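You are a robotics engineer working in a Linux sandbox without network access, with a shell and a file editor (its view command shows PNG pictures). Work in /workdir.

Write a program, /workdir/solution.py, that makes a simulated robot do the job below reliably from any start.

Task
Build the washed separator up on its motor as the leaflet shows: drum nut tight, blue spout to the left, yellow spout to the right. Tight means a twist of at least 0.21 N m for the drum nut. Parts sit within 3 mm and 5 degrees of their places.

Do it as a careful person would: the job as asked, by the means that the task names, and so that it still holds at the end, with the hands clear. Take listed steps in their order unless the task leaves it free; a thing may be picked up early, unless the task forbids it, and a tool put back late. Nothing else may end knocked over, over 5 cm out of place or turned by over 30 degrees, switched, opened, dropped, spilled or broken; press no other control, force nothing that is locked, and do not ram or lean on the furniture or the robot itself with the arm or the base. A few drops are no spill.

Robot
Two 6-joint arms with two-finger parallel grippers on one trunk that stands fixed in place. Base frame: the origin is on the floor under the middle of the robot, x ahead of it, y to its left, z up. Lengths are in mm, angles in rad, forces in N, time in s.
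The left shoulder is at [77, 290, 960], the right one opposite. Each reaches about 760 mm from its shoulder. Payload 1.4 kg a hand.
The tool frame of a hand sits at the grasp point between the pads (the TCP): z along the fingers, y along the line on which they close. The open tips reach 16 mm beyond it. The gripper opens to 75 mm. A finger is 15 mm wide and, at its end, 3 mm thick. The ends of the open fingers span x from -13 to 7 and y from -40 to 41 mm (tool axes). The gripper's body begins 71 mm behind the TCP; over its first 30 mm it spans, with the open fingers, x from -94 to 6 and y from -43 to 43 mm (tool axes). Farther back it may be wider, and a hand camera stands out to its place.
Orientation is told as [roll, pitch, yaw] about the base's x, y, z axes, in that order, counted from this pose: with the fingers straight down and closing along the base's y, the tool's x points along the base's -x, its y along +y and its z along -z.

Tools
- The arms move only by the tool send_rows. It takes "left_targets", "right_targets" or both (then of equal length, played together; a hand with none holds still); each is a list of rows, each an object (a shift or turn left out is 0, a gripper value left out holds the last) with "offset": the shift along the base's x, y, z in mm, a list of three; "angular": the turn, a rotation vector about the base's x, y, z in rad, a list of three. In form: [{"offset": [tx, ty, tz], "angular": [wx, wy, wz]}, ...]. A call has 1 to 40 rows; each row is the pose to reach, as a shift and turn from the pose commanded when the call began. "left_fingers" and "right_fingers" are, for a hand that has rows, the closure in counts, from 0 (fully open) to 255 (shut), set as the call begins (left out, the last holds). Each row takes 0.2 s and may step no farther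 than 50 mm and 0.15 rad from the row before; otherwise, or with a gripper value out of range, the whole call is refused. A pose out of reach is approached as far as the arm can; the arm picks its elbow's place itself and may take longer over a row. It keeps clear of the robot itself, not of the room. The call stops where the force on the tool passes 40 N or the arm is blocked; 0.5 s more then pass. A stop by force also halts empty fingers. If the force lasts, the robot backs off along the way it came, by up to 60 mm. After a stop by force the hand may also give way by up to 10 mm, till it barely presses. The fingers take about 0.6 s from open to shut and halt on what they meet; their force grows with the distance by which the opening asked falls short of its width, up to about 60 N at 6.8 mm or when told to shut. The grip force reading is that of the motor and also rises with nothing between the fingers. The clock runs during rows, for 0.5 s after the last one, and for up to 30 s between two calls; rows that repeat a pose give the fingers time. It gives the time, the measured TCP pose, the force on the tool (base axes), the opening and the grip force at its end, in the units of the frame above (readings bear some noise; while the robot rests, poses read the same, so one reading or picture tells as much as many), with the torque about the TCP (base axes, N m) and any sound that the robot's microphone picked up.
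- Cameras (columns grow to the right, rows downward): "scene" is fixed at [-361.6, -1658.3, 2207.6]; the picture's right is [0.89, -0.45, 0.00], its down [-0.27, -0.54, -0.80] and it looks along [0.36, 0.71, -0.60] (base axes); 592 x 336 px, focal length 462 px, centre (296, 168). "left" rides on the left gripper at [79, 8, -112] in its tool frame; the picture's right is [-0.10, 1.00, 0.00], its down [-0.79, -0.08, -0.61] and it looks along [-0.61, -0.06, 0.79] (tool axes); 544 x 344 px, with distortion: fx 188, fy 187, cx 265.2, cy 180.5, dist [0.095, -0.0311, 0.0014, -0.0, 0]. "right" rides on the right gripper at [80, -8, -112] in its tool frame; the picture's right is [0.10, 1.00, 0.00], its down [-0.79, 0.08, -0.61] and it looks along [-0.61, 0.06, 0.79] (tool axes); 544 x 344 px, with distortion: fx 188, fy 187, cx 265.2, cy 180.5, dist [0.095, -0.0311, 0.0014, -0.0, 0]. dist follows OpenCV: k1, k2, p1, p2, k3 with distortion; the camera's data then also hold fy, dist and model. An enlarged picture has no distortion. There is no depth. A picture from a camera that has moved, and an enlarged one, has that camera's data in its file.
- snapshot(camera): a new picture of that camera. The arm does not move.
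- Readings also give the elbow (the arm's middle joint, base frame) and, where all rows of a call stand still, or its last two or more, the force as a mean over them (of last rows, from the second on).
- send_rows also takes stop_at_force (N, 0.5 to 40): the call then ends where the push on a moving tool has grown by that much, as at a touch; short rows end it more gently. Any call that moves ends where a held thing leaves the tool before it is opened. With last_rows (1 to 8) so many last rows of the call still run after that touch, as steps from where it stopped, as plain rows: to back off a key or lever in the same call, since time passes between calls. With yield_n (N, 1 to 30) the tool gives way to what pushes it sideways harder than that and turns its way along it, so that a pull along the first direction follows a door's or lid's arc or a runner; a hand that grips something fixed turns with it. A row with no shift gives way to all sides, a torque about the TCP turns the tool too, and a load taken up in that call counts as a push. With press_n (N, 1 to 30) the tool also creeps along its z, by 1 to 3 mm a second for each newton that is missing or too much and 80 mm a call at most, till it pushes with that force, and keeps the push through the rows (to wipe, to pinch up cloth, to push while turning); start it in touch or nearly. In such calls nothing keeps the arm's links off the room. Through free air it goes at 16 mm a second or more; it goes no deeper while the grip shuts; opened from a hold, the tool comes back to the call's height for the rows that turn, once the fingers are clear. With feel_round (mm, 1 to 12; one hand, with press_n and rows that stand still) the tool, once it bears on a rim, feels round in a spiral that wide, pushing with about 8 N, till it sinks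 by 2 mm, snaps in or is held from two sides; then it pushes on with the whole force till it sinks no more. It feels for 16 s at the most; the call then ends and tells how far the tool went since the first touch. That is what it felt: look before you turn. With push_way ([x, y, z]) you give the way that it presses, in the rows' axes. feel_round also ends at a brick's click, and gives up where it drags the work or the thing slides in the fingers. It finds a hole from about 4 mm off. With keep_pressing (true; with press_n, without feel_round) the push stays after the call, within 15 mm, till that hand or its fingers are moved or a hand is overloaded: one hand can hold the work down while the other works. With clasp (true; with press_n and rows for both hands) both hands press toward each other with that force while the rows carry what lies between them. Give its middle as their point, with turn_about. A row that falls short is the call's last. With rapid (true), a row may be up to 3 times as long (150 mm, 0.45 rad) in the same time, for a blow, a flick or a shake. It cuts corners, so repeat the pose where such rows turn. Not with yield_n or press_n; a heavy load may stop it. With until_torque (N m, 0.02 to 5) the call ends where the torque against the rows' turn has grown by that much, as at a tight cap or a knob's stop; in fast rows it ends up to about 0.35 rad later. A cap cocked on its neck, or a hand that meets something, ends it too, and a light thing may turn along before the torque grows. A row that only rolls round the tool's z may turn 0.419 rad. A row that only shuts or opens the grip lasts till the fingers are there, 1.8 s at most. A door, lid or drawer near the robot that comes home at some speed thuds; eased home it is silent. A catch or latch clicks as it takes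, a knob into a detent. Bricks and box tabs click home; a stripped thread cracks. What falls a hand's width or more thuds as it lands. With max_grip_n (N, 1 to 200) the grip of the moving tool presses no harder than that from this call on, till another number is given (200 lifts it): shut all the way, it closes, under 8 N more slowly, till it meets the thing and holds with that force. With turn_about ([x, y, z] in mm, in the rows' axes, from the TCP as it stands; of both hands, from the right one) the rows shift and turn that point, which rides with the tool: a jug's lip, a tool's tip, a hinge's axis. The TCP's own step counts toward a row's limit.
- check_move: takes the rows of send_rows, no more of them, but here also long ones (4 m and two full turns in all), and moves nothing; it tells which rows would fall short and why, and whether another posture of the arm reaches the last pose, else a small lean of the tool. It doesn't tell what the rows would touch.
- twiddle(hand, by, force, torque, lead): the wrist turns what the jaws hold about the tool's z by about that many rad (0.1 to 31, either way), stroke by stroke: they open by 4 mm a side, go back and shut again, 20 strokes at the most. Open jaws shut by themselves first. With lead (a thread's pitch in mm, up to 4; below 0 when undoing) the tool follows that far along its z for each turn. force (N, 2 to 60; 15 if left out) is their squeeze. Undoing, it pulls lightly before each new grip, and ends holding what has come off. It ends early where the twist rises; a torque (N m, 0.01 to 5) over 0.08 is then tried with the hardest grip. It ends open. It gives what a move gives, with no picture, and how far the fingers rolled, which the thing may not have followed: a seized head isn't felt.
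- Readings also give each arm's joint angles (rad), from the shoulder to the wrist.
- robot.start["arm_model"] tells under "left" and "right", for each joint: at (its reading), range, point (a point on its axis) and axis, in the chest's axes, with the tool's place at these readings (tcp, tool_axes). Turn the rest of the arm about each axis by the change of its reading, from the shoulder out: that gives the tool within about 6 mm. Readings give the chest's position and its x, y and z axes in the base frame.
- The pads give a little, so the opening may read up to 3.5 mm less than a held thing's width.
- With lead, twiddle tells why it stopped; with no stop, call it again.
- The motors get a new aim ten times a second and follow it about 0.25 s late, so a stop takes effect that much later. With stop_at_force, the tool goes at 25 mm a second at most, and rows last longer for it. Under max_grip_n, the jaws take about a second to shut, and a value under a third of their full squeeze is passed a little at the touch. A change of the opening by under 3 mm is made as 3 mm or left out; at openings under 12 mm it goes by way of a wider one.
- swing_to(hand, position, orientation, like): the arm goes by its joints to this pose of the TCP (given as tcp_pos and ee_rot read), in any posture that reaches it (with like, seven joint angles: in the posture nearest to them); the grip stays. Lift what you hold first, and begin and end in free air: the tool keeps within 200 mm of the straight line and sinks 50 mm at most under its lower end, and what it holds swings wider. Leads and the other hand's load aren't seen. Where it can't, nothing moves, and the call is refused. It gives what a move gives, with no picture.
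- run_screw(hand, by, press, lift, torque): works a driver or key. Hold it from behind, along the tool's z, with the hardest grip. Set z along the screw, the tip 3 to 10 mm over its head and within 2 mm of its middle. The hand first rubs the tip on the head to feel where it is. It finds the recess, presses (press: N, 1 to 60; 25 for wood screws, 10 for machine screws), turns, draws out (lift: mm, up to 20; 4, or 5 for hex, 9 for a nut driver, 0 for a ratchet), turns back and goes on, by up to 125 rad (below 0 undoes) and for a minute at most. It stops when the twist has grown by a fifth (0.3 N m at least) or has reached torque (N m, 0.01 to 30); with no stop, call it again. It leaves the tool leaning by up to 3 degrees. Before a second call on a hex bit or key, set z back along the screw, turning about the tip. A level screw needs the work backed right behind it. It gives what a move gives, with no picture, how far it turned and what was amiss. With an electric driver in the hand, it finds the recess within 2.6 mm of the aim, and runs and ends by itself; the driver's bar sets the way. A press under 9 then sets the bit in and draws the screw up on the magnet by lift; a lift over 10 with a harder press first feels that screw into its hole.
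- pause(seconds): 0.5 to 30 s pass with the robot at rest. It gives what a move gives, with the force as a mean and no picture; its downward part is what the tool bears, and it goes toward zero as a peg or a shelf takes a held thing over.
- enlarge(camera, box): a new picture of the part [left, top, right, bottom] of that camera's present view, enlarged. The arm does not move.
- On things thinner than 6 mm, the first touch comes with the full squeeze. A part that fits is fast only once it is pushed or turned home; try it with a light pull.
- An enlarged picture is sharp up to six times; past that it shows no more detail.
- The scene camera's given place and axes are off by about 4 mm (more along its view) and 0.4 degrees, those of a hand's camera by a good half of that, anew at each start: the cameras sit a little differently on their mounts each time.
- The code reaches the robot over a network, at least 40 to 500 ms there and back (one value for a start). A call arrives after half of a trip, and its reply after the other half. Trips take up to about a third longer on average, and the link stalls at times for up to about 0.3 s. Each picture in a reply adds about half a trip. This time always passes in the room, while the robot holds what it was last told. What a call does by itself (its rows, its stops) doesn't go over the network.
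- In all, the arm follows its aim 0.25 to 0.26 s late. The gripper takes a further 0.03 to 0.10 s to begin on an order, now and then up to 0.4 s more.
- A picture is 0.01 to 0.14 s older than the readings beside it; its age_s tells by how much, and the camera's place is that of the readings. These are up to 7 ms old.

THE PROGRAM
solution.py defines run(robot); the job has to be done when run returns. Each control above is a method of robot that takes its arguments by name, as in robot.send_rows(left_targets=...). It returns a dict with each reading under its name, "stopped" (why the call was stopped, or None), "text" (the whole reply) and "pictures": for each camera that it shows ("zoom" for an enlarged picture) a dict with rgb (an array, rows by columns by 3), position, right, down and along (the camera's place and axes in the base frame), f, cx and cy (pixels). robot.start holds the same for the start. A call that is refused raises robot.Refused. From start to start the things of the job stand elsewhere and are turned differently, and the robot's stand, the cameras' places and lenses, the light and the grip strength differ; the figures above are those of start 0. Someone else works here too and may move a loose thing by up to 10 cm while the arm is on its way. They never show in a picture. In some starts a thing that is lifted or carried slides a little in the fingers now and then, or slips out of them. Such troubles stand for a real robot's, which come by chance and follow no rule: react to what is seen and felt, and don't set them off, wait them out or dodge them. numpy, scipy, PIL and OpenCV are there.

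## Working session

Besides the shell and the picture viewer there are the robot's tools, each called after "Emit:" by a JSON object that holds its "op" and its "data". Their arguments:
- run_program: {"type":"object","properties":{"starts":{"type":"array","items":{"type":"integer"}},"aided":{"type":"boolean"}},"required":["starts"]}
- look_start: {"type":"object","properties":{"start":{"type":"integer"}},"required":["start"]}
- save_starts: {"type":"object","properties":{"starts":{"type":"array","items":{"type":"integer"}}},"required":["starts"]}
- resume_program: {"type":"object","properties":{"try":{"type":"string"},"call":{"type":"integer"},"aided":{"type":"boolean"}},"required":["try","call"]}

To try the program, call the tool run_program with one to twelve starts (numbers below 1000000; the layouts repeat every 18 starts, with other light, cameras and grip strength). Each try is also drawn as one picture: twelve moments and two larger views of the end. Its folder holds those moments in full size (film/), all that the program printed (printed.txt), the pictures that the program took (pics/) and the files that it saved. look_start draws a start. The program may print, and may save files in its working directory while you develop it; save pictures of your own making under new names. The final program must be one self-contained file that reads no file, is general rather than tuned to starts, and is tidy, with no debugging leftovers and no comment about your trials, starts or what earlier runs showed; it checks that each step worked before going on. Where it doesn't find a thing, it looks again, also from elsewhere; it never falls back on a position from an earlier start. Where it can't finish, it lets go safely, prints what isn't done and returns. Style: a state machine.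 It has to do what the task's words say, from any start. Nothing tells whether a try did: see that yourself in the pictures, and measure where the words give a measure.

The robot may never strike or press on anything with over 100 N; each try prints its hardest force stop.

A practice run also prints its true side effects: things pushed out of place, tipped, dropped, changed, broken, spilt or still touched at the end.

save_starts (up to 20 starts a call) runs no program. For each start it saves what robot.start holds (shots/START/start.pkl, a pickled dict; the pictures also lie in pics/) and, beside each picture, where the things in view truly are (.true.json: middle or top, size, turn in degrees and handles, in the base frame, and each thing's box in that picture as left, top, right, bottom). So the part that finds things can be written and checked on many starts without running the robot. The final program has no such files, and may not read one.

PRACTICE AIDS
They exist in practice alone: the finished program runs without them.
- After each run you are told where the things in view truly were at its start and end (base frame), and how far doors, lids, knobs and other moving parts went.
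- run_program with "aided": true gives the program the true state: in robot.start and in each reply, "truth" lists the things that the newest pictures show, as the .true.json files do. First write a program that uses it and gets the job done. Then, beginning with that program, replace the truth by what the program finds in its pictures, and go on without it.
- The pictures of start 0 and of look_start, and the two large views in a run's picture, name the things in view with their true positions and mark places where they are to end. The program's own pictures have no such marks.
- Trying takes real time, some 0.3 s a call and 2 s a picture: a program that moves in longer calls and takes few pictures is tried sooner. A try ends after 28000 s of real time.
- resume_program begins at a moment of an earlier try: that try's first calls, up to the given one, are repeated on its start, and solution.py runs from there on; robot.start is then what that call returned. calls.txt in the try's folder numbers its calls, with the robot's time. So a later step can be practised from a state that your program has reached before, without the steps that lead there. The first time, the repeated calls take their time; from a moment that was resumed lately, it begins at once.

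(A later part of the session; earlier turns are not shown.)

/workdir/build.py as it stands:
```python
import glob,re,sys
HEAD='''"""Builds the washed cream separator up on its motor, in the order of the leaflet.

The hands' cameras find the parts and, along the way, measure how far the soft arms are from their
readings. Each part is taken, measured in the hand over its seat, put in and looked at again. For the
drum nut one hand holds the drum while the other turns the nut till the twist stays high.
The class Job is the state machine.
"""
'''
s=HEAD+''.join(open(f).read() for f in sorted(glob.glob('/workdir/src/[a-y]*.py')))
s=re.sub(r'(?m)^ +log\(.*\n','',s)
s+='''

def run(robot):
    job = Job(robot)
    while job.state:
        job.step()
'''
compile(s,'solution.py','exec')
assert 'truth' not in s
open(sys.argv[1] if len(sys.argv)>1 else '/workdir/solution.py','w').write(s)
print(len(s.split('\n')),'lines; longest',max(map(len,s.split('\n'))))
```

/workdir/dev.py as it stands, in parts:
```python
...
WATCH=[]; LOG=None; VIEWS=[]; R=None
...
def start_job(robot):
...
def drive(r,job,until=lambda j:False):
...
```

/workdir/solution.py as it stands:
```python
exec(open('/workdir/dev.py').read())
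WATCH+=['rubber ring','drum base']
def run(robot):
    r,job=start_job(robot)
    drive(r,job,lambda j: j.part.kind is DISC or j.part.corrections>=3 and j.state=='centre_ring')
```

Emit:
{"op": "run_program", "data": {"starts": [109,37,39,44,52,48], "aided": true}}

```text
start 109: the program ran to its end; ended at 165 s after 130 calls; force stops 0; side effects: none; picture: runs/037_start109/film.png
truly, at the start (base frame, mm): drum base middle [398.0, 138.0, 771.0], turned 57.0 degrees; rubber ring middle [555.0, -309.0, 752.0], turned -97.0 degrees; cone disc middle [500.0, -36.0, 758.0], turned -97.0 degrees; cone disc middle [489.0, -123.0, 758.0], turned -97.0 degrees; cone disc middle [478.0, -211.0, 758.0], turned -97.0 degrees; cone disc middle [467.0, -298.0, 758.0], turned -97.0 degrees; cone disc middle [587.0, -47.0, 758.0], turned -97.0 degrees; cone disc middle [576.0, -134.0, 758.0], turned -97.0 degrees; dividing disc middle [565.0, -222.0, 763.0], turned -97.0 degrees; drum cover middle [358.0, 9.0, 754.0], turned -84.0 degrees; skim milk spout middle [348.0, 346.0, 747.0], turned 90.0 degrees; cream spout middle [713.0, 226.0, 755.0], turned 20.0 degrees; float chamber middle [413.0, 589.0, 751.0], turned -86.0 degrees; float middle [306.0, -112.0, 741.0], turned -142.0 degrees; milk bowl middle [609.0, 441.0, 769.0], turned 14.0 degrees; milk plug middle [355.0, -266.0, 780.0], turned -112.0 degrees
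truly, at the end (base frame, mm): drum base middle [545.0, 99.0, 858.0], turned 58.0 degrees; rubber ring middle [545.0, 99.0, 837.0], turned -65.0 degrees; cone disc middle [500.0, -36.0, 758.0], turned -97.0 degrees; cone disc middle [489.0, -123.0, 758.0], turned -97.0 degrees; cone disc middle [478.0, -211.0, 758.0], turned -97.0 degrees; cone disc middle [467.0, -298.0, 758.0], turned -97.0 degrees; cone disc middle [587.0, -47.0, 758.0], turned -97.0 degrees; cone disc middle [576.0, -134.0, 758.0], turned -97.0 degrees; dividing disc middle [565.0, -222.0, 763.0], turned -97.0 degrees; drum cover middle [358.0, 9.0, 754.0], turned -84.0 degrees; skim milk spout middle [348.0, 346.0, 747.0], turned 90.0 degrees; cream spout middle [713.0, 226.0, 755.0], turned 20.0 degrees; float chamber middle [413.0, 589.0, 751.0], turned -86.0 degrees; float middle [306.0, -112.0, 741.0], turned -142.0 degrees; milk bowl middle [609.0, 441.0, 769.0], turned 14.0 degrees; milk plug middle [355.0, -266.0, 780.0], turned -112.0 degrees
ended in approach cone disc 130 calls

start 37: the program ran to its end; ended at 167 s after 117 calls; force stops 0; side effects: none; picture: runs/037_start37/film.png
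truly, at the start (base frame, mm): drum base middle [398.0, 138.0, 771.0], turned 57.0 degrees; rubber ring middle [555.0, -309.0, 752.0], turned -97.0 degrees; cone disc middle [500.0, -36.0, 758.0], turned -97.0 degrees; cone disc middle [489.0, -123.0, 758.0], turned -97.0 degrees; cone disc middle [478.0, -211.0, 758.0], turned -97.0 degrees; cone disc middle [467.0, -298.0, 758.0], turned -97.0 degrees; cone disc middle [587.0, -47.0, 758.0], turned -97.0 degrees; cone disc middle [576.0, -134.0, 758.0], turned -97.0 degrees; dividing disc middle [565.0, -222.0, 763.0], turned -97.0 degrees; drum cover middle [358.0, 9.0, 754.0], turned -84.0 degrees; skim milk spout middle [348.0, 346.0, 747.0], turned 90.0 degrees; cream spout middle [713.0, 226.0, 755.0], turned 20.0 degrees; float chamber middle [413.0, 589.0, 751.0], turned -86.0 degrees; float middle [306.0, -112.0, 741.0], turned -142.0 degrees; milk bowl middle [609.0, 441.0, 769.0], turned 14.0 degrees; milk plug middle [355.0, -266.0, 780.0], turned -112.0 degrees
truly, at the end (base frame, mm): drum base middle [545.0, 99.0, 858.0], turned 57.0 degrees; rubber ring middle [545.0, 99.0, 837.0], turned -68.0 degrees; cone disc middle [500.0, -36.0, 758.0], turned -97.0 degrees; cone disc middle [489.0, -123.0, 758.0], turned -97.0 degrees; cone disc middle [478.0, -211.0, 758.0], turned -97.0 degrees; cone disc middle [467.0, -298.0, 758.0], turned -97.0 degrees; cone disc middle [587.0, -47.0, 758.0], turned -97.0 degrees; cone disc middle [576.0, -134.0, 758.0], turned -97.0 degrees; dividing disc middle [565.0, -222.0, 763.0], turned -97.0 degrees; drum cover middle [358.0, 9.0, 754.0], turned -84.0 degrees; skim milk spout middle [348.0, 346.0, 747.0], turned 90.0 degrees; cream spout middle [713.0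, 226.0, 755.0], turned 20.0 degrees; float chamber middle [413.0, 589.0, 751.0], turned -86.0 degrees; float middle [306.0, -112.0, 741.0], turned -142.0 degrees; milk bowl middle [609.0, 441.0, 769.0], turned 14.0 degrees; milk plug middle [355.0, -266.0, 780.0], turned -112.0 degrees
ended in approach cone disc 117 calls

start 39: the program ran to its end; ended at 164 s after 126 calls; force stops 0; side effects: none; picture: runs/037_start39/film.png
truly, at the start (base frame, mm): drum base middle [431.0, 150.0, 771.0], turned 164.0 degrees; rubber ring middle [590.0, -349.0, 752.0], turned -81.0 degrees; cone disc middle [463.0, -101.0, 758.0], turned -81.0 degrees; cone disc middle [477.0, -188.0, 758.0], turned -81.0 degrees; cone disc middle [490.0, -275.0, 758.0], turned -81.0 degrees; cone disc middle [503.0, -362.0, 758.0], turned -81.0 degrees; cone disc middle [550.0, -88.0, 758.0], turned -81.0 degrees; cone disc middle [564.0, -175.0, 758.0], turned -81.0 degrees; dividing disc middle [577.0, -262.0, 763.0], turned -81.0 degrees; drum cover middle [380.0, 34.0, 754.0], turned -64.0 degrees; skim milk spout middle [462.0, 285.0, 747.0], turned -2.0 degrees; cream spout middle [690.0, 303.0, 755.0], turned 4.0 degrees; float chamber middle [371.0, 526.0, 751.0], turned -49.0 degrees; float middle [332.0, -364.0, 741.0], turned 146.0 degrees; milk bowl middle [688.0, 488.0, 769.0], turned 105.0 degrees; milk plug middle [347.0, -245.0, 780.0], turned -94.0 degrees
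truly, at the end (base frame, mm): drum base middle [545.0, 100.0, 858.0], turned 164.0 degrees; rubber ring middle [546.0, 99.0, 838.0], turned -37.0 degrees; cone disc middle [463.0, -101.0, 758.0], turned -81.0 degrees; cone disc middle [477.0, -188.0, 758.0], turned -81.0 degrees; cone disc middle [490.0, -275.0, 758.0], turned -81.0 degrees; cone disc middle [503.0, -362.0, 758.0], turned -81.0 degrees; cone disc middle [550.0, -88.0, 758.0], turned -81.0 degrees; cone disc middle [564.0, -175.0, 758.0], turned -81.0 degrees; dividing disc middle [577.0, -262.0, 763.0], turned -81.0 degrees; drum cover middle [380.0, 34.0, 754.0], turned -64.0 degrees; skim milk spout middle [462.0, 285.0, 747.0], turned -2.0 degrees; cream spout middle [690.0, 303.0, 755.0], turned 4.0 degrees; float chamber middle [371.0, 526.0, 751.0], turned -49.0 degrees; float middle [332.0, -364.0, 741.0], turned 146.0 degrees; milk bowl middle [688.0, 488.0, 769.0], turned 105.0 degrees; milk plug middle [347.0, -245.0, 780.0], turned -94.0 degrees
ended in approach cone disc 126 calls

start 44: the program ran to its end; ended at 171 s after 119 calls; force stops 0; side effects: none; picture: runs/037_start44/film.png
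truly, at the start (base frame, mm): drum base middle [366.0, 181.0, 771.0], turned 87.0 degrees; rubber ring middle [557.0, -294.0, 752.0], turned -92.0 degrees; cone disc middle [477.0, -28.0, 758.0], turned -92.0 degrees; cone disc middle [475.0, -116.0, 758.0], turned -92.0 degrees; cone disc middle [472.0, -204.0, 758.0], turned -92.0 degrees; cone disc middle [469.0, -291.0, 758.0], turned -92.0 degrees; cone disc middle [565.0, -30.0, 758.0], turned -92.0 degrees; cone disc middle [563.0, -118.0, 758.0], turned -92.0 degrees; dividing disc middle [560.0, -206.0, 763.0], turned -92.0 degrees; drum cover middle [362.0, 68.0, 754.0], turned -97.0 degrees; skim milk spout middle [384.0, 354.0, 747.0], turned 99.0 degrees; cream spout middle [582.0, 280.0, 755.0], turned 178.0 degrees; float chamber middle [427.0, 547.0, 751.0], turned -104.0 degrees; float middle [318.0, -317.0, 741.0], turned -157.0 degrees; milk bowl middle [646.0, 483.0, 769.0], turned 55.0 degrees; milk plug middle [354.0, -191.0, 780.0], turned -85.0 degrees
truly, at the end (base frame, mm): drum base middle [545.0, 150.0, 858.0], turned 95.0 degrees; rubber ring middle [544.0, 149.0, 837.0], turned -69.0 degrees; cone disc middle [477.0, -28.0, 758.0], turned -92.0 degrees; cone disc middle [475.0, -116.0, 758.0], turned -92.0 degrees; cone disc middle [472.0, -204.0, 758.0], turned -92.0 degrees; cone disc middle [469.0, -292.0, 758.0], turned -92.0 degrees; cone disc middle [565.0, -30.0, 758.0], turned -92.0 degrees; cone disc middle [563.0, -118.0, 758.0], turned -92.0 degrees; dividing disc middle [560.0, -206.0, 763.0], turned -92.0 degrees; drum cover middle [362.0, 68.0, 754.0], turned -97.0 degrees; skim milk spout middle [384.0, 354.0, 747.0], turned 99.0 degrees; cream spout middle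 [582.0, 280.0, 755.0], turned 178.0 degrees; float chamber middle [427.0, 547.0, 751.0], turned -104.0 degrees; float middle [318.0, -317.0, 741.0], turned -157.0 degrees; milk bowl middle [646.0, 483.0, 769.0], turned 55.0 degrees; milk plug middle [354.0, -191.0, 780.0], turned -85.0 degrees
ended in approach cone disc 119 calls

start 52: the program ran to its end; ended at 216 s after 141 calls; force stops 0; side effects: none; picture: runs/037_start52/film.png
truly, at the start (base frame, mm): drum base middle [369.0, 185.0, 771.0], turned -94.0 degrees; rubber ring middle [570.0, -274.0, 752.0], turned -92.0 degrees; cone disc middle [490.0, -7.0, 758.0], turned -92.0 degrees; cone disc middle [487.0, -95.0, 758.0], turned -92.0 degrees; cone disc middle [485.0, -183.0, 758.0], turned -92.0 degrees; cone disc middle [482.0, -271.0, 758.0], turned -92.0 degrees; cone disc middle [578.0, -10.0, 758.0], turned -92.0 degrees; cone disc middle [575.0, -98.0, 758.0], turned -92.0 degrees; dividing disc middle [572.0, -186.0, 763.0], turned -92.0 degrees; drum cover middle [377.0, 92.0, 754.0], turned -9.0 degrees; skim milk spout middle [394.0, 351.0, 747.0], turned 81.0 degrees; cream spout middle [597.0, 291.0, 755.0], turned 161.0 degrees; float chamber middle [415.0, 653.0, 751.0], turned -105.0 degrees; float middle [357.0, -97.0, 741.0], turned -123.0 degrees; milk bowl middle [685.0, 589.0, 769.0], turned 59.0 degrees; milk plug middle [362.0, -188.0, 780.0], turned -64.0 degrees
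truly, at the end (base frame, mm): drum base middle [545.0, 150.0, 858.0], turned -85.0 degrees; rubber ring middle [544.0, 150.0, 837.0], turned -77.0 degrees; cone disc middle [490.0, -7.0, 758.0], turned -92.0 degrees; cone disc middle [487.0, -95.0, 758.0], turned -92.0 degrees; cone disc middle [485.0, -183.0, 758.0], turned -92.0 degrees; cone disc middle [482.0, -271.0, 758.0], turned -92.0 degrees; cone disc middle [578.0, -10.0, 758.0], turned -92.0 degrees; cone disc middle [575.0, -98.0, 758.0], turned -92.0 degrees; dividing disc middle [572.0, -186.0, 763.0], turned -92.0 degrees; drum cover middle [377.0, 92.0, 754.0], turned -9.0 degrees; skim milk spout middle [394.0, 351.0, 747.0], turned 81.0 degrees; cream spout middle [597.0, 291.0, 755.0], turned 161.0 degrees; float chamber middle [415.0, 653.0, 751.0], turned -105.0 degrees; float middle [357.0, -97.0, 741.0], turned -123.0 degrees; milk bowl middle [685.0, 589.0, 769.0], turned 59.0 degrees; milk plug middle [362.0, -188.0, 780.0], turned -64.0 degrees
ended in approach cone disc 141 calls

start 48: the program ran to its end; ended at 206 s after 159 calls; force stops 0; side effects: none; picture: runs/037_start48/film.png
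truly, at the start (base frame, mm): drum base middle [441.0, 148.0, 771.0], turned -25.0 degrees; rubber ring middle [612.0, -303.0, 752.0], turned -84.0 degrees; cone disc middle [496.0, -49.0, 758.0], turned -84.0 degrees; cone disc middle [506.0, -137.0, 758.0], turned -84.0 degrees; cone disc middle [515.0, -224.0, 758.0], turned -84.0 degrees; cone disc middle [524.0, -312.0, 758.0], turned -84.0 degrees; cone disc middle [584.0, -40.0, 758.0], turned -84.0 degrees; cone disc middle [593.0, -128.0, 758.0], turned -84.0 degrees; dividing disc middle [602.0, -215.0, 763.0], turned -84.0 degrees; drum cover middle [332.0, 97.0, 754.0], turned 95.0 degrees; skim milk spout middle [375.0, 304.0, 747.0], turned 90.0 degrees; cream spout middle [715.0, 260.0, 755.0], turned 171.0 degrees; float chamber middle [365.0, 477.0, 751.0], turned 95.0 degrees; float middle [448.0, -425.0, 741.0], turned 160.0 degrees; milk bowl middle [661.0, 508.0, 769.0], turned -113.0 degrees; milk plug middle [340.0, -275.0, 780.0], turned -94.0 degrees
truly, at the end (base frame, mm): drum base middle [545.0, 100.0, 858.0], turned -24.0 degrees; rubber ring middle [545.0, 100.0, 837.0], turned -47.0 degrees; cone disc middle [496.0, -49.0, 758.0], turned -84.0 degrees; cone disc middle [506.0, -137.0, 758.0], turned -84.0 degrees; cone disc middle [515.0, -224.0, 758.0], turned -84.0 degrees; cone disc middle [524.0, -312.0, 758.0], turned -84.0 degrees; cone disc middle [584.0, -40.0, 758.0], turned -84.0 degrees; cone disc middle [593.0, -128.0, 758.0], turned -84.0 degrees; dividing disc middle [602.0, -215.0, 763.0], turned -84.0 degrees; drum cover middle [332.0, 97.0, 754.0], turned 95.0 degrees; skim milk spout middle [375.0, 304.0, 747.0], turned 90.0 degrees; cream spout middle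 [715.0, 260.0, 755.0], turned 171.0 degrees; float chamber middle [365.0, 477.0, 751.0], turned 95.0 degrees; float middle [448.0, -425.0, 741.0], turned 160.0 degrees; milk bowl middle [661.0, 508.0, 769.0], turned -113.0 degrees; milk plug middle [340.0, -275.0, 780.0], turned -94.0 degrees
ended in approach cone disc 159 calls
```

```bash
cd /workdir; python3 build.py; for d in runs/037_*; do echo $d; grep -E "\]    ring|squeeze|TROUBLE|== (release|check_ring|choose) rubber" $d/log.txt | cut -c1-150; done
```

```text
2261 lines; longest 126
runs/037_start109
[127 162s] == release rubber ring believed [546.   99.3 845.5] true [545.0, 99.0, 848.0] z[846.0, 851.0] tilt 1 yaw -65.0
[129 165s] == check_ring rubber ring believed [545.9  99.1 833.2] true [545.0, 99.0, 837.0] z[835.0, 839.0] tilt 0 yaw -65.0
[130 165s]    ring [-0.83 -1.25  0.84] 0.8 0.82 1.0
[130 165s] == choose rubber ring believed [545.2  99.4 834. ] true [545.0, 99.0, 837.0] z[835.0, 839.0] tilt 0 yaw -65.0
runs/037_start37
[114 163s] == release rubber ring believed [545.7 100.4 847.8] true [545.0, 99.0, 850.0] z[847.0, 852.0] tilt 1 yaw -68.0
[116 167s] == check_ring rubber ring believed [545.2 100.2 834.2] true [545.0, 99.0, 837.0] z[835.0, 839.0] tilt 0 yaw -68.0
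[117 167s]    ring [-0.58 -0.74  0.61] 0.9 0.88 1.0
[117 167s] == choose rubber ring believed [544.5 100.2 834. ] true [545.0, 99.0, 837.0] z[835.0, 839.0] tilt 0 yaw -68.0
runs/037_start39
[123 160s] == release rubber ring believed [544.8  99.8 843.6] true [546.0, 100.0, 845.0] z[843.0, 847.0] tilt 0 yaw -36.0
[125 163s] == check_ring rubber ring believed [545.4  99.8 834.8] true [546.0, 99.0, 838.0] z[835.0, 840.0] tilt 1 yaw -37.0
[126 163s]    ring [ 0.81 -0.42  1.38] 1.2 0.94 0.92
[126 163s] == choose rubber ring believed [545.1  99.6 835.1] true [546.0, 99.0, 838.0] z[835.0, 840.0] tilt 1 yaw -37.0
runs/037_start44
[116 167s] == release rubber ring believed [546.6 151.3 845.6] true [544.0, 149.0, 848.0] z[846.0, 851.0] tilt 1 yaw -69.0
[118 171s] == check_ring rubber ring believed [546.6 150.7 834.8] true [544.0, 149.0, 837.0] z[835.0, 839.0] tilt 0 yaw -69.0
[119 171s]    ring [-0.68 -0.55  0.45] 0.8 0.8 0.92
[119 171s] == choose rubber ring believed [545.4 149.8 834.4] true [544.0, 149.0, 837.0] z[835.0, 839.0] tilt 0 yaw -69.0
runs/037_start48
[141 177s] == release rubber ring believed [545.3 100.1 847.2] true [546.0, 102.0, 851.0] z[849.0, 853.0] tilt 0 yaw -47.0
[143 180s] == check_ring rubber ring believed [545.5 100.  833.5] true [546.0, 102.0, 838.0] z[835.0, 841.0] tilt 1 yaw -47.0
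[144 180s]    ring [0.87 2.07 1.36] 1.4 1.0 1.0
[144 180s] plan squeeze left 68 40 67
[158 206s] == check_ring rubber ring believed [546.1 101.7 834.6] true [545.0, 100.0, 837.0] z[835.0, 839.0] tilt 0 yaw -47.0
[159 206s]    ring [-0.07 -0.17  1.07] 0.0 0.87 1.0
[159 206s] == choose rubber ring believed [544.5  99.9 833.6] true [545.0, 100.0, 837.0] z[835.0, 839.0] tilt 0 yaw -47.0
runs/037_start52
[121 180s] == release rubber ring believed [546.5 149.7 841.2] true [547.0, 149.0, 844.0] z[842.0, 846.0] tilt 0 yaw -76.0
[123 184s] == check_ring rubber ring believed [546.5 149.7 833.6] true [547.0, 149.0, 838.0] z[835.0, 841.0] tilt 1 yaw -76.0
[125 184s]    ring [ 1.98 -0.14  1.51] 1.6 0.94 1.0
[125 184s] plan squeeze left 0 44 -4
[138 211s] == check_ring rubber ring believed [547.3 150.1 835.1] true [544.0, 150.0, 837.0] z[835.0, 839.0] tilt 0 yaw -77.0
[139 211s]    ring [0.09 1.56 0.94] 0.8 0.71 1.0
[141 216s]    ring [-0.89 -0.27  0.6 ] 0.4 0.89 1.0
[141 216s] == choose rubber ring believed [545.2 149.8 833.7] true [544.0, 150.0, 837.0] z[835.0, 839.0] tilt 0 yaw -77.0
```

```bash
cd /workdir; rm -rf src_038; cp -r src src_038; head -12 solution.py
```

```text
"""Builds the washed cream separator up on its motor, in the order of the leaflet.

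The hands' cameras find the parts and, along the way, measure how far the soft arms are from their
readings. Each part is taken, measured in the hand over its seat, put in and looked at again. For the
drum nut one hand holds the drum while the other turns the nut till the twist stays high.
The class Job is the state machine.
"""
import itertools

import cv2
import numpy as np
from scipy.sparse.csgraph import dijkstra
```

Emit:
{"op": "run_program", "data": {"starts": [112,113,114,115,116,117,118,119,120,121,122,123]}}

```text
start 112: the program ran to its end; ended at 1241 s after 706 calls; force stops 0; side effects: none; picture: runs/038_start112/film.png
truly, at the start (base frame, mm): drum base middle [396.0, -190.0, 771.0], turned -134.0 degrees; rubber ring middle [591.0, -606.0, 752.0], turned -95.0 degrees; cone disc middle [527.0, -335.0, 758.0], turned -95.0 degrees; cone disc middle [519.0, -422.0, 758.0], turned -95.0 degrees; cone disc middle [511.0, -510.0, 758.0], turned -95.0 degrees; cone disc middle [504.0, -597.0, 758.0], turned -95.0 degrees; cone disc middle [615.0, -342.0, 758.0], turned -95.0 degrees; cone disc middle [607.0, -430.0, 758.0], turned -95.0 degrees; dividing disc middle [599.0, -518.0, 763.0], turned -95.0 degrees; drum cover middle [360.0, -301.0, 754.0], turned 171.0 degrees; skim milk spout middle [376.0, 63.0, 747.0], turned 106.0 degrees; cream spout middle [587.0, -5.0, 755.0], turned 13.0 degrees; float chamber middle [454.0, 316.0, 751.0], turned -12.0 degrees; float middle [340.0, -683.0, 741.0], turned 143.0 degrees; milk bowl middle [644.0, 191.0, 769.0], turned -81.0 degrees; milk plug middle [404.0, -429.0, 780.0], turned -122.0 degrees
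truly, at the end (base frame, mm): cone disc middle [545.0, -200.0, 857.0], turned -48.0 degrees; drum cover middle [544.0, -201.0, 863.0], turned -174.0 degrees; skim milk spout middle [545.0, -161.0, 846.0], turned 91.0 degrees; cream spout middle [545.0, -238.0, 882.0], turned -89.0 degrees; float chamber middle [544.0, -200.0, 922.0], turned -71.0 degrees; float middle [544.0, -199.0, 922.0], turned -148.0 degrees; milk bowl middle [544.0, -200.0, 974.0], turned -78.0 degrees; milk plug middle [545.0, -200.0, 985.0], turned -84.0 degrees; drum nut middle [545.0, -200.0, 893.0], turned -21.0 degrees; plug stand middle [404.0, -429.0, 742.0], turned -122.0 degrees; drying board middle [559.0, -470.0, 750.0], turned -95.0 degrees
Trouble in state check: the yellow spout is off the middle
Trouble in state check: the milk bowl is off the middle
Trouble in state check: the milk bowl is off the middle
Trouble in state check: the milk plug is off the middle
Trouble in state check: the milk plug is off the middle
The separator is built.

start 113: the program ran to its end; ended at 1276 s after 657 calls; force stops 0; side effects: none; picture: runs/038_start113/film.png
truly, at the start (base frame, mm): drum base middle [331.0, 241.0, 771.0], turned -1.0 degrees; rubber ring middle [521.0, -214.0, 752.0], turned -92.0 degrees; cone disc middle [444.0, 53.0, 758.0], turned -92.0 degrees; cone disc middle [441.0, -35.0, 758.0], turned -92.0 degrees; cone disc middle [437.0, -123.0, 758.0], turned -92.0 degrees; cone disc middle [433.0, -211.0, 758.0], turned -92.0 degrees; cone disc middle [532.0, 49.0, 758.0], turned -92.0 degrees; cone disc middle [528.0, -38.0, 758.0], turned -92.0 degrees; dividing disc middle [525.0, -126.0, 763.0], turned -92.0 degrees; drum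 cover middle [208.0, 65.0, 754.0], turned -139.0 degrees; skim milk spout middle [313.0, 405.0, 747.0], turned 91.0 degrees; cream spout middle [504.0, 386.0, 755.0], turned -179.0 degrees; float chamber middle [317.0, 591.0, 751.0], turned 105.0 degrees; float middle [326.0, 25.0, 741.0], turned 101.0 degrees; milk bowl middle [565.0, 612.0, 769.0], turned -164.0 degrees; milk plug middle [339.0, -207.0, 780.0], turned -70.0 degrees
truly, at the end (base frame, mm): drum base middle [445.0, 199.0, 858.0], turned -8.0 degrees; rubber ring middle [448.0, 203.0, 838.0], turned -60.0 degrees; cone disc middle [444.0, 199.0, 848.0], turned -78.0 degrees; cone disc middle [445.0, 199.0, 857.0], turned -67.0 degrees; cone disc middle [445.0, 199.0, 863.0], turned -67.0 degrees; cone disc middle [445.0, 199.0, 851.0], turned -45.0 degrees; cone disc middle [445.0, 199.0, 860.0], turned -90.0 degrees; cone disc middle [445.0, 199.0, 854.0], turned -76.0 degrees; dividing disc middle [445.0, 199.0, 871.0], turned -74.0 degrees; drum cover middle [444.0, 199.0, 864.0], turned 135.0 degrees; skim milk spout middle [447.0, 238.0, 846.0], turned 89.0 degrees; cream spout middle [445.0, 160.0, 882.0], turned -90.0 degrees; float chamber middle [445.0, 200.0, 922.0], turned 46.0 degrees; float middle [445.0, 200.0, 922.0], turned 132.0 degrees; milk bowl middle [444.0, 200.0, 974.0], turned 128.0 degrees; milk plug middle [444.0, 200.0, 985.0], turned -24.0 degrees
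Trouble in state approach: the drum cover is not where it was
Trouble in state check: the drum nut does not sit right
Trouble in state insert: the drum nut does not go in
Trouble in state check: the blue spout is off the middle
Trouble in state check: the yellow spout is off the middle
The separator is built.

start 114: the program ran to its end; ended at 1022 s after 647 calls; force stops 0; side effects: none; picture: runs/038_start114/film.png
truly, at the start (base frame, mm): drum base middle [374.0, 155.0, 771.0], turned 177.0 degrees; rubber ring middle [596.0, -327.0, 752.0], turned -91.0 degrees; cone disc middle [514.0, -61.0, 758.0], turned -91.0 degrees; cone disc middle [512.0, -149.0, 758.0], turned -91.0 degrees; cone disc middle [510.0, -237.0, 758.0], turned -91.0 degrees; cone disc middle [508.0, -325.0, 758.0], turned -91.0 degrees; cone disc middle [602.0, -63.0, 758.0], turned -91.0 degrees; cone disc middle [600.0, -151.0, 758.0], turned -91.0 degrees; dividing disc middle [598.0, -239.0, 763.0], turned -91.0 degrees; drum cover middle [344.0, 43.0, 754.0], turned -93.0 degrees; skim milk spout middle [352.0, 314.0, 747.0], turned 88.0 degrees; cream spout middle [579.0, 257.0, 755.0], turned -21.0 degrees; float chamber middle [353.0, 554.0, 751.0], turned 122.0 degrees; float middle [387.0, -146.0, 741.0], turned 109.0 degrees; milk bowl middle [673.0, 525.0, 769.0], turned 53.0 degrees; milk plug middle [369.0, -228.0, 780.0], turned -91.0 degrees
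truly, at the end (base frame, mm): skim milk spout middle [545.0, 138.0, 846.0], turned 92.0 degrees; cream spout middle [547.0, 61.0, 882.0], turned -87.0 degrees; float chamber middle [544.0, 100.0, 922.0], turned 39.0 degrees; milk bowl middle [544.0, 101.0, 974.0], turned -13.0 degrees; milk plug middle [544.0, 101.0, 985.0], turned -53.0 degrees; plug stand middle [368.0, -226.0, 742.0], turned -91.0 degrees
Trouble in state insert: the float chamber does not go in
The separator is built.

start 115: the program ran to its end; ended at 1063 s after 673 calls; force stops 0; side effects: none; picture: runs/038_start115/film.png
truly, at the start (base frame, mm): drum base middle [412.0, 113.0, 771.0], turned 144.0 degrees; rubber ring middle [565.0, -308.0, 752.0], turned -87.0 degrees; cone disc middle [462.0, -50.0, 758.0], turned -87.0 degrees; cone disc middle [467.0, -138.0, 758.0], turned -87.0 degrees; cone disc middle [472.0, -225.0, 758.0], turned -87.0 degrees; cone disc middle [477.0, -313.0, 758.0], turned -87.0 degrees; cone disc middle [550.0, -45.0, 758.0], turned -87.0 degrees; cone disc middle [555.0, -133.0, 758.0], turned -87.0 degrees; dividing disc middle [560.0, -220.0, 763.0], turned -87.0 degrees; drum cover middle [347.0, 2.0, 754.0], turned -69.0 degrees; skim milk spout middle [377.0, 312.0, 747.0], turned 82.0 degrees; cream spout middle [638.0, 253.0, 755.0], turned -21.0 degrees; float chamber middle [364.0, 619.0, 751.0], turned 125.0 degrees; float middle [338.0, -312.0, 741.0], turned 31.0 degrees; milk bowl middle [562.0, 488.0, 769.0], turned -76.0 degrees; milk plug middle [347.0, -216.0, 780.0], turned -83.0 degrees
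truly, at the end (base frame, mm): drum base middle [545.0, 101.0, 858.0], turned 112.0 degrees; cone disc middle [545.0, 101.0, 851.0], turned -76.0 degrees; cone disc middle [545.0, 101.0, 857.0], turned -76.0 degrees; cone disc middle [545.0, 101.0, 854.0], turned -60.0 degrees; cone disc middle [545.0, 101.0, 848.0], turned -76.0 degrees; cone disc middle [544.0, 101.0, 845.0], turned -78.0 degrees; cone disc middle [544.0, 101.0, 860.0], turned -54.0 degrees; drum cover middle [544.0, 101.0, 863.0], turned -48.0 degrees; skim milk spout middle [545.0, 140.0, 846.0], turned 89.0 degrees; cream spout middle [543.0, 61.0, 882.0], turned -90.0 degrees; float chamber middle [543.0, 101.0, 922.0], turned 58.0 degrees; float middle [545.0, 99.0, 922.0], turned 55.0 degrees; milk bowl middle [544.0, 101.0, 974.0], turned -87.0 degrees; milk plug middle [544.0, 101.0, 985.0], turned -46.0 degrees; drum nut middle [545.0, 101.0, 893.0], turned 6.0 degrees; plug stand middle [346.0, -214.0, 742.0], turned -84.0 degrees
Trouble in state approach: the drum base is not where it was
Trouble in state check: the yellow spout is off the middle
Trouble in state check: the float is off the middle
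The separator is built.

start 116: the program ran to its end; ended at 1083 s after 608 calls; force stops 0; side effects: none; picture: runs/038_start116/film.png
truly, at the start (base frame, mm): drum base middle [366.0, 181.0, 771.0], turned 87.0 degrees; rubber ring middle [557.0, -294.0, 752.0], turned -92.0 degrees; cone disc middle [477.0, -28.0, 758.0], turned -92.0 degrees; cone disc middle [475.0, -116.0, 758.0], turned -92.0 degrees; cone disc middle [472.0, -204.0, 758.0], turned -92.0 degrees; cone disc middle [469.0, -291.0, 758.0], turned -92.0 degrees; cone disc middle [565.0, -30.0, 758.0], turned -92.0 degrees; cone disc middle [563.0, -118.0, 758.0], turned -92.0 degrees; dividing disc middle [560.0, -206.0, 763.0], turned -92.0 degrees; drum cover middle [362.0, 68.0, 754.0], turned -97.0 degrees; skim milk spout middle [384.0, 354.0, 747.0], turned 99.0 degrees; cream spout middle [582.0, 280.0, 755.0], turned 178.0 degrees; float chamber middle [427.0, 547.0, 751.0], turned -104.0 degrees; float middle [318.0, -317.0, 741.0], turned -157.0 degrees; milk bowl middle [646.0, 483.0, 769.0], turned 55.0 degrees; milk plug middle [354.0, -191.0, 780.0], turned -85.0 degrees
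truly, at the end (base frame, mm): drum base middle [545.0, 150.0, 858.0], turned 91.0 degrees; rubber ring middle [545.0, 147.0, 838.0], turned -74.0 degrees; drum cover middle [545.0, 150.0, 864.0], turned -75.0 degrees; skim milk spout middle [545.0, 189.0, 846.0], turned 91.0 degrees; cream spout middle [545.0, 111.0, 882.0], turned -89.0 degrees; float chamber middle [545.0, 151.0, 922.0], turned -155.0 degrees; milk bowl middle [546.0, 151.0, 974.0], turned 12.0 degrees; milk plug middle [547.0, 152.0, 985.0], turned -40.0 degrees; plug stand middle [354.0, -191.0, 742.0], turned -85.0 degrees
Trouble in state approach: the blue spout is not where it was
The separator is built.

start 117: the program ran to its end; ended at 1425 s after 857 calls; force stops 0; side effects: none; picture: runs/038_start117/film.png
truly, at the start (base frame, mm): drum base middle [378.0, -219.0, 771.0], turned 149.0 degrees; rubber ring middle [618.0, -507.0, 752.0], turned -84.0 degrees; cone disc middle [501.0, -255.0, 758.0], turned -84.0 degrees; cone disc middle [511.0, -342.0, 758.0], turned -84.0 degrees; cone disc middle [521.0, -430.0, 758.0], turned -84.0 degrees; cone disc middle [530.0, -517.0, 758.0], turned -84.0 degrees; cone disc middle [589.0, -245.0, 758.0], turned -84.0 degrees; cone disc middle [598.0, -332.0, 758.0], turned -84.0 degrees; dividing disc middle [608.0, -420.0, 763.0], turned -84.0 degrees; drum cover middle [350.0, -87.0, 754.0], turned -15.0 degrees; skim milk spout middle [428.0, 80.0, 747.0], turned 97.0 degrees; cream spout middle [666.0, 48.0, 755.0], turned -37.0 degrees; float chamber middle [348.0, 310.0, 751.0], turned -38.0 degrees; float middle [372.0, -617.0, 741.0], turned -68.0 degrees; milk bowl middle [640.0, 293.0, 769.0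], turned 115.0 degrees; milk plug middle [346.0, -446.0, 780.0], turned -125.0 degrees
truly, at the end (base frame, mm): skim milk spout middle [544.0, -61.0, 846.0], turned 89.0 degrees; cream spout middle [542.0, -139.0, 882.0], turned -91.0 degrees; float chamber middle [543.0, -100.0, 922.0], turned -83.0 degrees; float middle [544.0, -100.0, 922.0], turned 16.0 degrees; milk bowl middle [544.0, -100.0, 974.0], turned 45.0 degrees; milk plug middle [544.0, -101.0, 985.0], turned -117.0 degrees; plug stand middle [346.0, -446.0, 742.0], turned -125.0 degrees; drying board middle [559.0, -381.0, 750.0], turned -84.0 degrees
Trouble in state carry: the arm was stopped: stopped in row 4 (right hand): the held thing left the tool; the commanded pose is now the measured one
Trouble in state check: the yellow spout is off the middle
Trouble in state search: the float is not to be seen
Trouble in state search: the float is not to be seen
Trouble in state check: the float is off the middle
Trouble in state check: the float is off the middle
Trouble in state check: the float is off the middle
Trouble in state carry: the milk bowl is not in the hand
Trouble in state release: a pose is out of reach
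Trouble in state approach: the milk bowl is not where it was
Trouble in state check: the milk bowl is off the middle
The separator is built.

start 118: the program ran to its end; ended at 794 s after 499 calls; force stops 0; side effects: none; picture: runs/038_start118/film.png
truly, at the start (base frame, mm): drum base middle [464.0, 329.0, 771.0], turned -149.0 degrees; rubber ring middle [526.0, -261.0, 752.0], turned -98.0 degrees; cone disc middle [475.0, 12.0, 758.0], turned -98.0 degrees; cone disc middle [463.0, -75.0, 758.0], turned -98.0 degrees; cone disc middle [451.0, -162.0, 758.0], turned -98.0 degrees; cone disc middle [439.0, -250.0, 758.0], turned -98.0 degrees; cone disc middle [562.0, 0.0, 758.0], turned -98.0 degrees; cone disc middle [550.0, -87.0, 758.0], turned -98.0 degrees; dividing disc middle [538.0, -174.0, 763.0], turned -98.0 degrees; drum cover middle [318.0, 36.0, 754.0], turned -109.0 degrees; skim milk spout middle [338.0, 343.0, 747.0], turned 89.0 degrees; cream spout middle [632.0, 284.0, 755.0], turned -92.0 degrees; float chamber middle [352.0, 551.0, 751.0], turned 62.0 degrees; float middle [285.0, -65.0, 741.0], turned -120.0 degrees; milk bowl middle [605.0, 532.0, 769.0], turned -155.0 degrees; milk plug middle [326.0, -238.0, 780.0], turned -120.0 degrees
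truly, at the end (base frame, mm): drum base middle [495.0, 150.0, 858.0], turned -176.0 degrees; rubber ring middle [495.0, 150.0, 837.0], turned -66.0 degrees; cone disc middle [494.0, 150.0, 854.0], turned -86.0 degrees; cone disc middle [494.0, 150.0, 857.0], turned -80.0 degrees; cone disc middle [495.0, 150.0, 851.0], turned -72.0 degrees; cone disc middle [495.0, 149.0, 860.0], turned -87.0 degrees; cone disc middle [495.0, 150.0, 845.0], turned -105.0 degrees; cone disc middle [495.0, 151.0, 848.0], turned -94.0 degrees; dividing disc middle [494.0, 150.0, 868.0], turned -71.0 degrees; drum cover middle [494.0, 150.0, 863.0], turned -88.0 degrees; skim milk spout middle [494.0, 189.0, 846.0], turned 90.0 degrees; cream spout middle [495.0, 111.0, 882.0], turned -88.0 degrees; float chamber middle [494.0, 150.0, 922.0], turned 2.0 degrees; float middle [495.0, 150.0, 922.0], turned -68.0 degrees; milk bowl middle [495.0, 150.0, 974.0], turned 164.0 degrees; milk plug middle [495.0, 150.0, 985.0], turned -75.0 degrees
The separator is built.

start 119: the program ran to its end; ended at 935 s after 596 calls; force stops 0; side effects: none; picture: runs/038_start119/film.png
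truly, at the start (base frame, mm): drum base middle [405.0, 140.0, 771.0], turned -128.0 degrees; rubber ring middle [619.0, -324.0, 752.0], turned -87.0 degrees; cone disc middle [515.0, -66.0, 758.0], turned -87.0 degrees; cone disc middle [521.0, -154.0, 758.0], turned -87.0 degrees; cone disc middle [526.0, -241.0, 758.0], turned -87.0 degrees; cone disc middle [531.0, -329.0, 758.0], turned -87.0 degrees; cone disc middle [603.0, -60.0, 758.0], turned -87.0 degrees; cone disc middle [608.0, -148.0, 758.0], turned -87.0 degrees; dividing disc middle [614.0, -236.0, 763.0], turned -87.0 degrees; drum cover middle [400.0, 9.0, 754.0], turned 108.0 degrees; skim milk spout middle [412.0, 325.0, 747.0], turned 72.0 degrees; cream spout middle [626.0, 272.0, 755.0], turned -27.0 degrees; float chamber middle [470.0, 529.0, 751.0], turned -83.0 degrees; float middle [397.0, -353.0, 741.0], turned 179.0 degrees; milk bowl middle [664.0, 538.0, 769.0], turned -13.0 degrees; milk plug middle [318.0, -281.0, 780.0], turned -94.0 degrees
truly, at the end (base frame, mm): drum base middle [545.0, 100.0, 858.0], turned -129.0 degrees; rubber ring middle [545.0, 99.0, 837.0], turned -59.0 degrees; cone disc middle [515.0, -66.0, 758.0], turned -87.0 degrees; cone disc middle [520.0, -154.0, 758.0], turned -87.0 degrees; cone disc middle [525.0, -241.0, 758.0], turned -87.0 degrees; cone disc middle [527.0, -319.0, 761.0], turned -86.0 degrees; cone disc middle [545.0, 99.0, 845.0], turned -79.0 degrees; cone disc middle [608.0, -148.0, 758.0], turned -87.0 degrees; dividing disc middle [613.0, -236.0, 763.0], turned -87.0 degrees; drum cover middle [400.0, 9.0, 754.0], turned 108.0 degrees; skim milk spout middle [412.0, 325.0, 747.0], turned 72.0 degrees; cream spout middle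 [626.0, 272.0, 755.0], turned -27.0 degrees; float chamber middle [470.0, 529.0, 751.0], turned -83.0 degrees; float middle [397.0, -353.0, 741.0], turned 179.0 degrees; milk bowl middle [664.0, 538.0, 769.0], turned -13.0 degrees; milk plug middle [318.0, -281.0, 780.0], turned -94.0 degrees
Trouble in state grasp: the cone disc is not in the hand
Trouble in state grasp: the cone disc is not in the hand
Trouble in state search: the cone disc is not to be seen
Trouble in state search: the cone disc is not to be seen
Trouble in state search: the cone disc is not to be seen
Trouble in state search: the cone disc is not to be seen
Trouble in state search: the cone disc is not to be seen
Trouble in state search: the cone disc is not to be seen
Not done: cone disc, cone disc, cone disc, cone disc, cone disc, dividing disc, drum cover, drum nut, blue spout, yellow spout, float chamber, float, milk bowl, milk plug.

start 120: the program ran to its end; ended at 989 s after 638 calls; force stops 0; side effects: none; picture: runs/038_start120/film.png
truly, at the start (base frame, mm): drum base middle [441.0, 148.0, 771.0], turned -25.0 degrees; rubber ring middle [612.0, -303.0, 752.0], turned -84.0 degrees; cone disc middle [496.0, -50.0, 758.0], turned -84.0 degrees; cone disc middle [506.0, -137.0, 758.0], turned -84.0 degrees; cone disc middle [515.0, -225.0, 758.0], turned -84.0 degrees; cone disc middle [524.0, -312.0, 758.0], turned -84.0 degrees; cone disc middle [584.0, -40.0, 758.0], turned -84.0 degrees; cone disc middle [593.0, -128.0, 758.0], turned -84.0 degrees; dividing disc middle [602.0, -215.0, 763.0], turned -84.0 degrees; drum cover middle [332.0, 97.0, 754.0], turned 95.0 degrees; skim milk spout middle [375.0, 304.0, 747.0], turned 90.0 degrees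; cream spout middle [715.0, 260.0, 755.0], turned 171.0 degrees; float chamber middle [365.0, 477.0, 751.0], turned 95.0 degrees; float middle [448.0, -425.0, 741.0], turned 160.0 degrees; milk bowl middle [661.0, 508.0, 769.0], turned -113.0 degrees; milk plug middle [340.0, -275.0, 780.0], turned -94.0 degrees
truly, at the end (base frame, mm): drum base middle [544.0, 100.0, 858.0], turned -26.0 degrees; cone disc middle [544.0, 100.0, 857.0], turned -72.0 degrees; cone disc middle [544.0, 100.0, 854.0], turned -65.0 degrees; cone disc middle [544.0, 99.0, 848.0], turned -95.0 degrees; cone disc middle [544.0, 100.0, 860.0], turned -71.0 degrees; dividing disc middle [544.0, 100.0, 868.0], turned -53.0 degrees; drum cover middle [544.0, 99.0, 863.0], turned 110.0 degrees; skim milk spout middle [545.0, 139.0, 846.0], turned 91.0 degrees; cream spout middle [545.0, 61.0, 882.0], turned -90.0 degrees; float chamber middle [544.0, 101.0, 922.0], turned 42.0 degrees; milk bowl middle [544.0, 100.0, 974.0], turned -133.0 degrees; milk plug middle [544.0, 100.0, 985.0], turned -49.0 degrees; plug stand middle [340.0, -274.0, 742.0], turned -94.0 degrees
The separator is built.

start 121: the program ran to its end; ended at 1215 s after 737 calls; force stops 0; side effects: none; picture: runs/038_start121/film.png
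truly, at the start (base frame, mm): drum base middle [352.0, 136.0, 771.0], turned 115.0 degrees; rubber ring middle [578.0, -308.0, 752.0], turned -91.0 degrees; cone disc middle [495.0, -42.0, 758.0], turned -91.0 degrees; cone disc middle [494.0, -130.0, 758.0], turned -91.0 degrees; cone disc middle [492.0, -218.0, 758.0], turned -91.0 degrees; cone disc middle [490.0, -306.0, 758.0], turned -91.0 degrees; cone disc middle [583.0, -44.0, 758.0], turned -91.0 degrees; cone disc middle [582.0, -132.0, 758.0], turned -91.0 degrees; dividing disc middle [580.0, -220.0, 763.0], turned -91.0 degrees; drum cover middle [348.0, 31.0, 754.0], turned -106.0 degrees; skim milk spout middle [382.0, 308.0, 747.0], turned 93.0 degrees; cream spout middle [616.0, 296.0, 755.0], turned 18.0 degrees; float chamber middle [428.0, 540.0, 751.0], turned -48.0 degrees; float middle [378.0, -212.0, 741.0], turned 42.0 degrees; milk bowl middle [692.0, 527.0, 769.0], turned -82.0 degrees; milk plug middle [354.0, -302.0, 780.0], turned -119.0 degrees
truly, at the end (base frame, mm): skim milk spout middle [545.0, 138.0, 846.0], turned 91.0 degrees; cream spout middle [547.0, 60.0, 882.0], turned -87.0 degrees; float chamber middle [545.0, 98.0, 922.0], turned -100.0 degrees; milk bowl middle [544.0, 99.0, 974.0], turned 149.0 degrees; milk plug middle [544.0, 99.0, 985.0], turned -74.0 degrees; plug stand middle [352.0, -298.0, 742.0], turned -119.0 degrees
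Trouble in state check: the milk bowl is off the middle
Trouble in state check: the milk bowl is off the middle
Trouble in state check: the milk bowl is off the middle
Trouble in state check: the milk bowl is off the middle
The separator is built.

start 122: the program ran to its end; ended at 1307 s after 779 calls; force stops 0; side effects: none; picture: runs/038_start122/film.png
truly, at the start (base frame, mm): drum base middle [359.0, 130.0, 771.0], turned 118.0 degrees; rubber ring middle [562.0, -288.0, 752.0], turned -93.0 degrees; cone disc middle [490.0, -20.0, 758.0], turned -93.0 degrees; cone disc middle [485.0, -108.0, 758.0], turned -93.0 degrees; cone disc middle [480.0, -195.0, 758.0], turned -93.0 degrees; cone disc middle [475.0, -283.0, 758.0], turned -93.0 degrees; cone disc middle [578.0, -25.0, 758.0], turned -93.0 degrees; cone disc middle [573.0, -113.0, 758.0], turned -93.0 degrees; dividing disc middle [568.0, -200.0, 763.0], turned -93.0 degrees; drum cover middle [324.0, -25.0, 754.0], turned -161.0 degrees; skim milk spout middle [375.0, 354.0, 747.0], turned 90.0 degrees; cream spout middle [644.0, 367.0, 755.0], turned -13.0 degrees; float chamber middle [394.0, 532.0, 751.0], turned -176.0 degrees; float middle [354.0, -146.0, 741.0], turned -154.0 degrees; milk bowl middle [590.0, 592.0, 769.0], turned -144.0 degrees; milk plug middle [376.0, -235.0, 780.0], turned -95.0 degrees
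truly, at the end (base frame, mm): drum base middle [545.0, 150.0, 858.0], turned 128.0 degrees; drum cover middle [545.0, 150.0, 863.0], turned -124.0 degrees; skim milk spout middle [544.0, 189.0, 846.0], turned 90.0 degrees; cream spout middle [552.0, 112.0, 882.0], turned -78.0 degrees; float chamber middle [394.0, 532.0, 751.0], turned -176.0 degrees; float middle [354.0, -146.0, 741.0], turned -154.0 degrees; milk bowl middle [590.0, 592.0, 769.0], turned -144.0 degrees; milk plug middle [376.0, -235.0, 780.0], turned -95.0 degrees; drum nut middle [545.0, 150.0, 893.0], turned -160.0 degrees; plug stand middle [376.0, -235.0, 742.0], turned -95.0 degrees
Trouble in state grasp: the dividing disc is not in the hand
Trouble in state check: the tube of the yellow spout is not to be seen
Trouble in state check: the tube of the yellow spout is not to be seen
Trouble in state check: the tube of the yellow spout is not to be seen
Trouble in state check: the tube of the yellow spout is not to be seen
Trouble in state check: the tube of the yellow spout is not to be seen
Trouble in state check: the tube of the yellow spout is not to be seen
Trouble in state check: the tube of the yellow spout is not to be seen
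Trouble in state check: the tube of the yellow spout is not to be seen
Not done: yellow spout, float chamber, float, milk bowl, milk plug.

start 123: the program ran to its end; ended at 1078 s after 622 calls; force stops 0; side effects: none; picture: runs/038_start123/film.png
truly, at the start (base frame, mm): drum base middle [433.0, 118.0, 771.0], turned -29.0 degrees; rubber ring middle [625.0, -330.0, 752.0], turned -83.0 degrees; cone disc middle [504.0, -80.0, 758.0], turned -83.0 degrees; cone disc middle [516.0, -167.0, 758.0], turned -83.0 degrees; cone disc middle [527.0, -254.0, 758.0], turned -83.0 degrees; cone disc middle [538.0, -341.0, 758.0], turned -83.0 degrees; cone disc middle [592.0, -68.0, 758.0], turned -83.0 degrees; cone disc middle [603.0, -156.0, 758.0], turned -83.0 degrees; dividing disc middle [614.0, -243.0, 763.0], turned -83.0 degrees; drum cover middle [390.0, 12.0, 754.0], turned 1.0 degrees; skim milk spout middle [393.0, 304.0, 747.0], turned 88.0 degrees; cream spout middle [577.0, 257.0, 755.0], turned -3.0 degrees; float chamber middle [464.0, 510.0, 751.0], turned -154.0 degrees; float middle [339.0, -77.0, 741.0], turned 78.0 degrees; milk bowl middle [687.0, 562.0, 769.0], turned 104.0 degrees; milk plug middle [399.0, -255.0, 780.0], turned -73.0 degrees
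truly, at the end (base frame, mm): skim milk spout middle [545.0, 140.0, 846.0], turned 91.0 degrees; cream spout middle [546.0, 61.0, 882.0], turned -90.0 degrees; float chamber middle [545.0, 101.0, 922.0], turned 154.0 degrees; milk bowl middle [545.0, 100.0, 974.0], turned 89.0 degrees; milk plug middle [545.0, 100.0, 985.0], turned -36.0 degrees; plug stand middle [398.0, -254.0, 742.0], turned -73.0 degrees
Trouble in state check: the float is off the middle
Trouble in state check: the float is off the middle
The separator is built.
```

```bash
cd /workdir; cp solution.py final_038.py; cat > solution.py <<'E'
exec(open('/workdir/dev.py').read())
def run(robot):
    st=int(os.getcwd().split('_start')[-1].split('_')[0])
    if st in (113,116): WATCH.extend(['rubber ring'])
    if st==119: WATCH.extend(['cone disc'])
    if st==122: WATCH.extend(['cream spout'])
    r,job=start_job(robot)
    stop={113:lambda j:j.part.kind is DISC and j.part.seat>112,116:lambda j:j.part.kind is NUT,119:lambda j:j.part.troubles>=3,
          122:lambda j:j.part.kind is CREAM_SPOUT and j.part.troubles>=1}[st]
    drive(r,job,stop)
E
```

```text
(no output)
```

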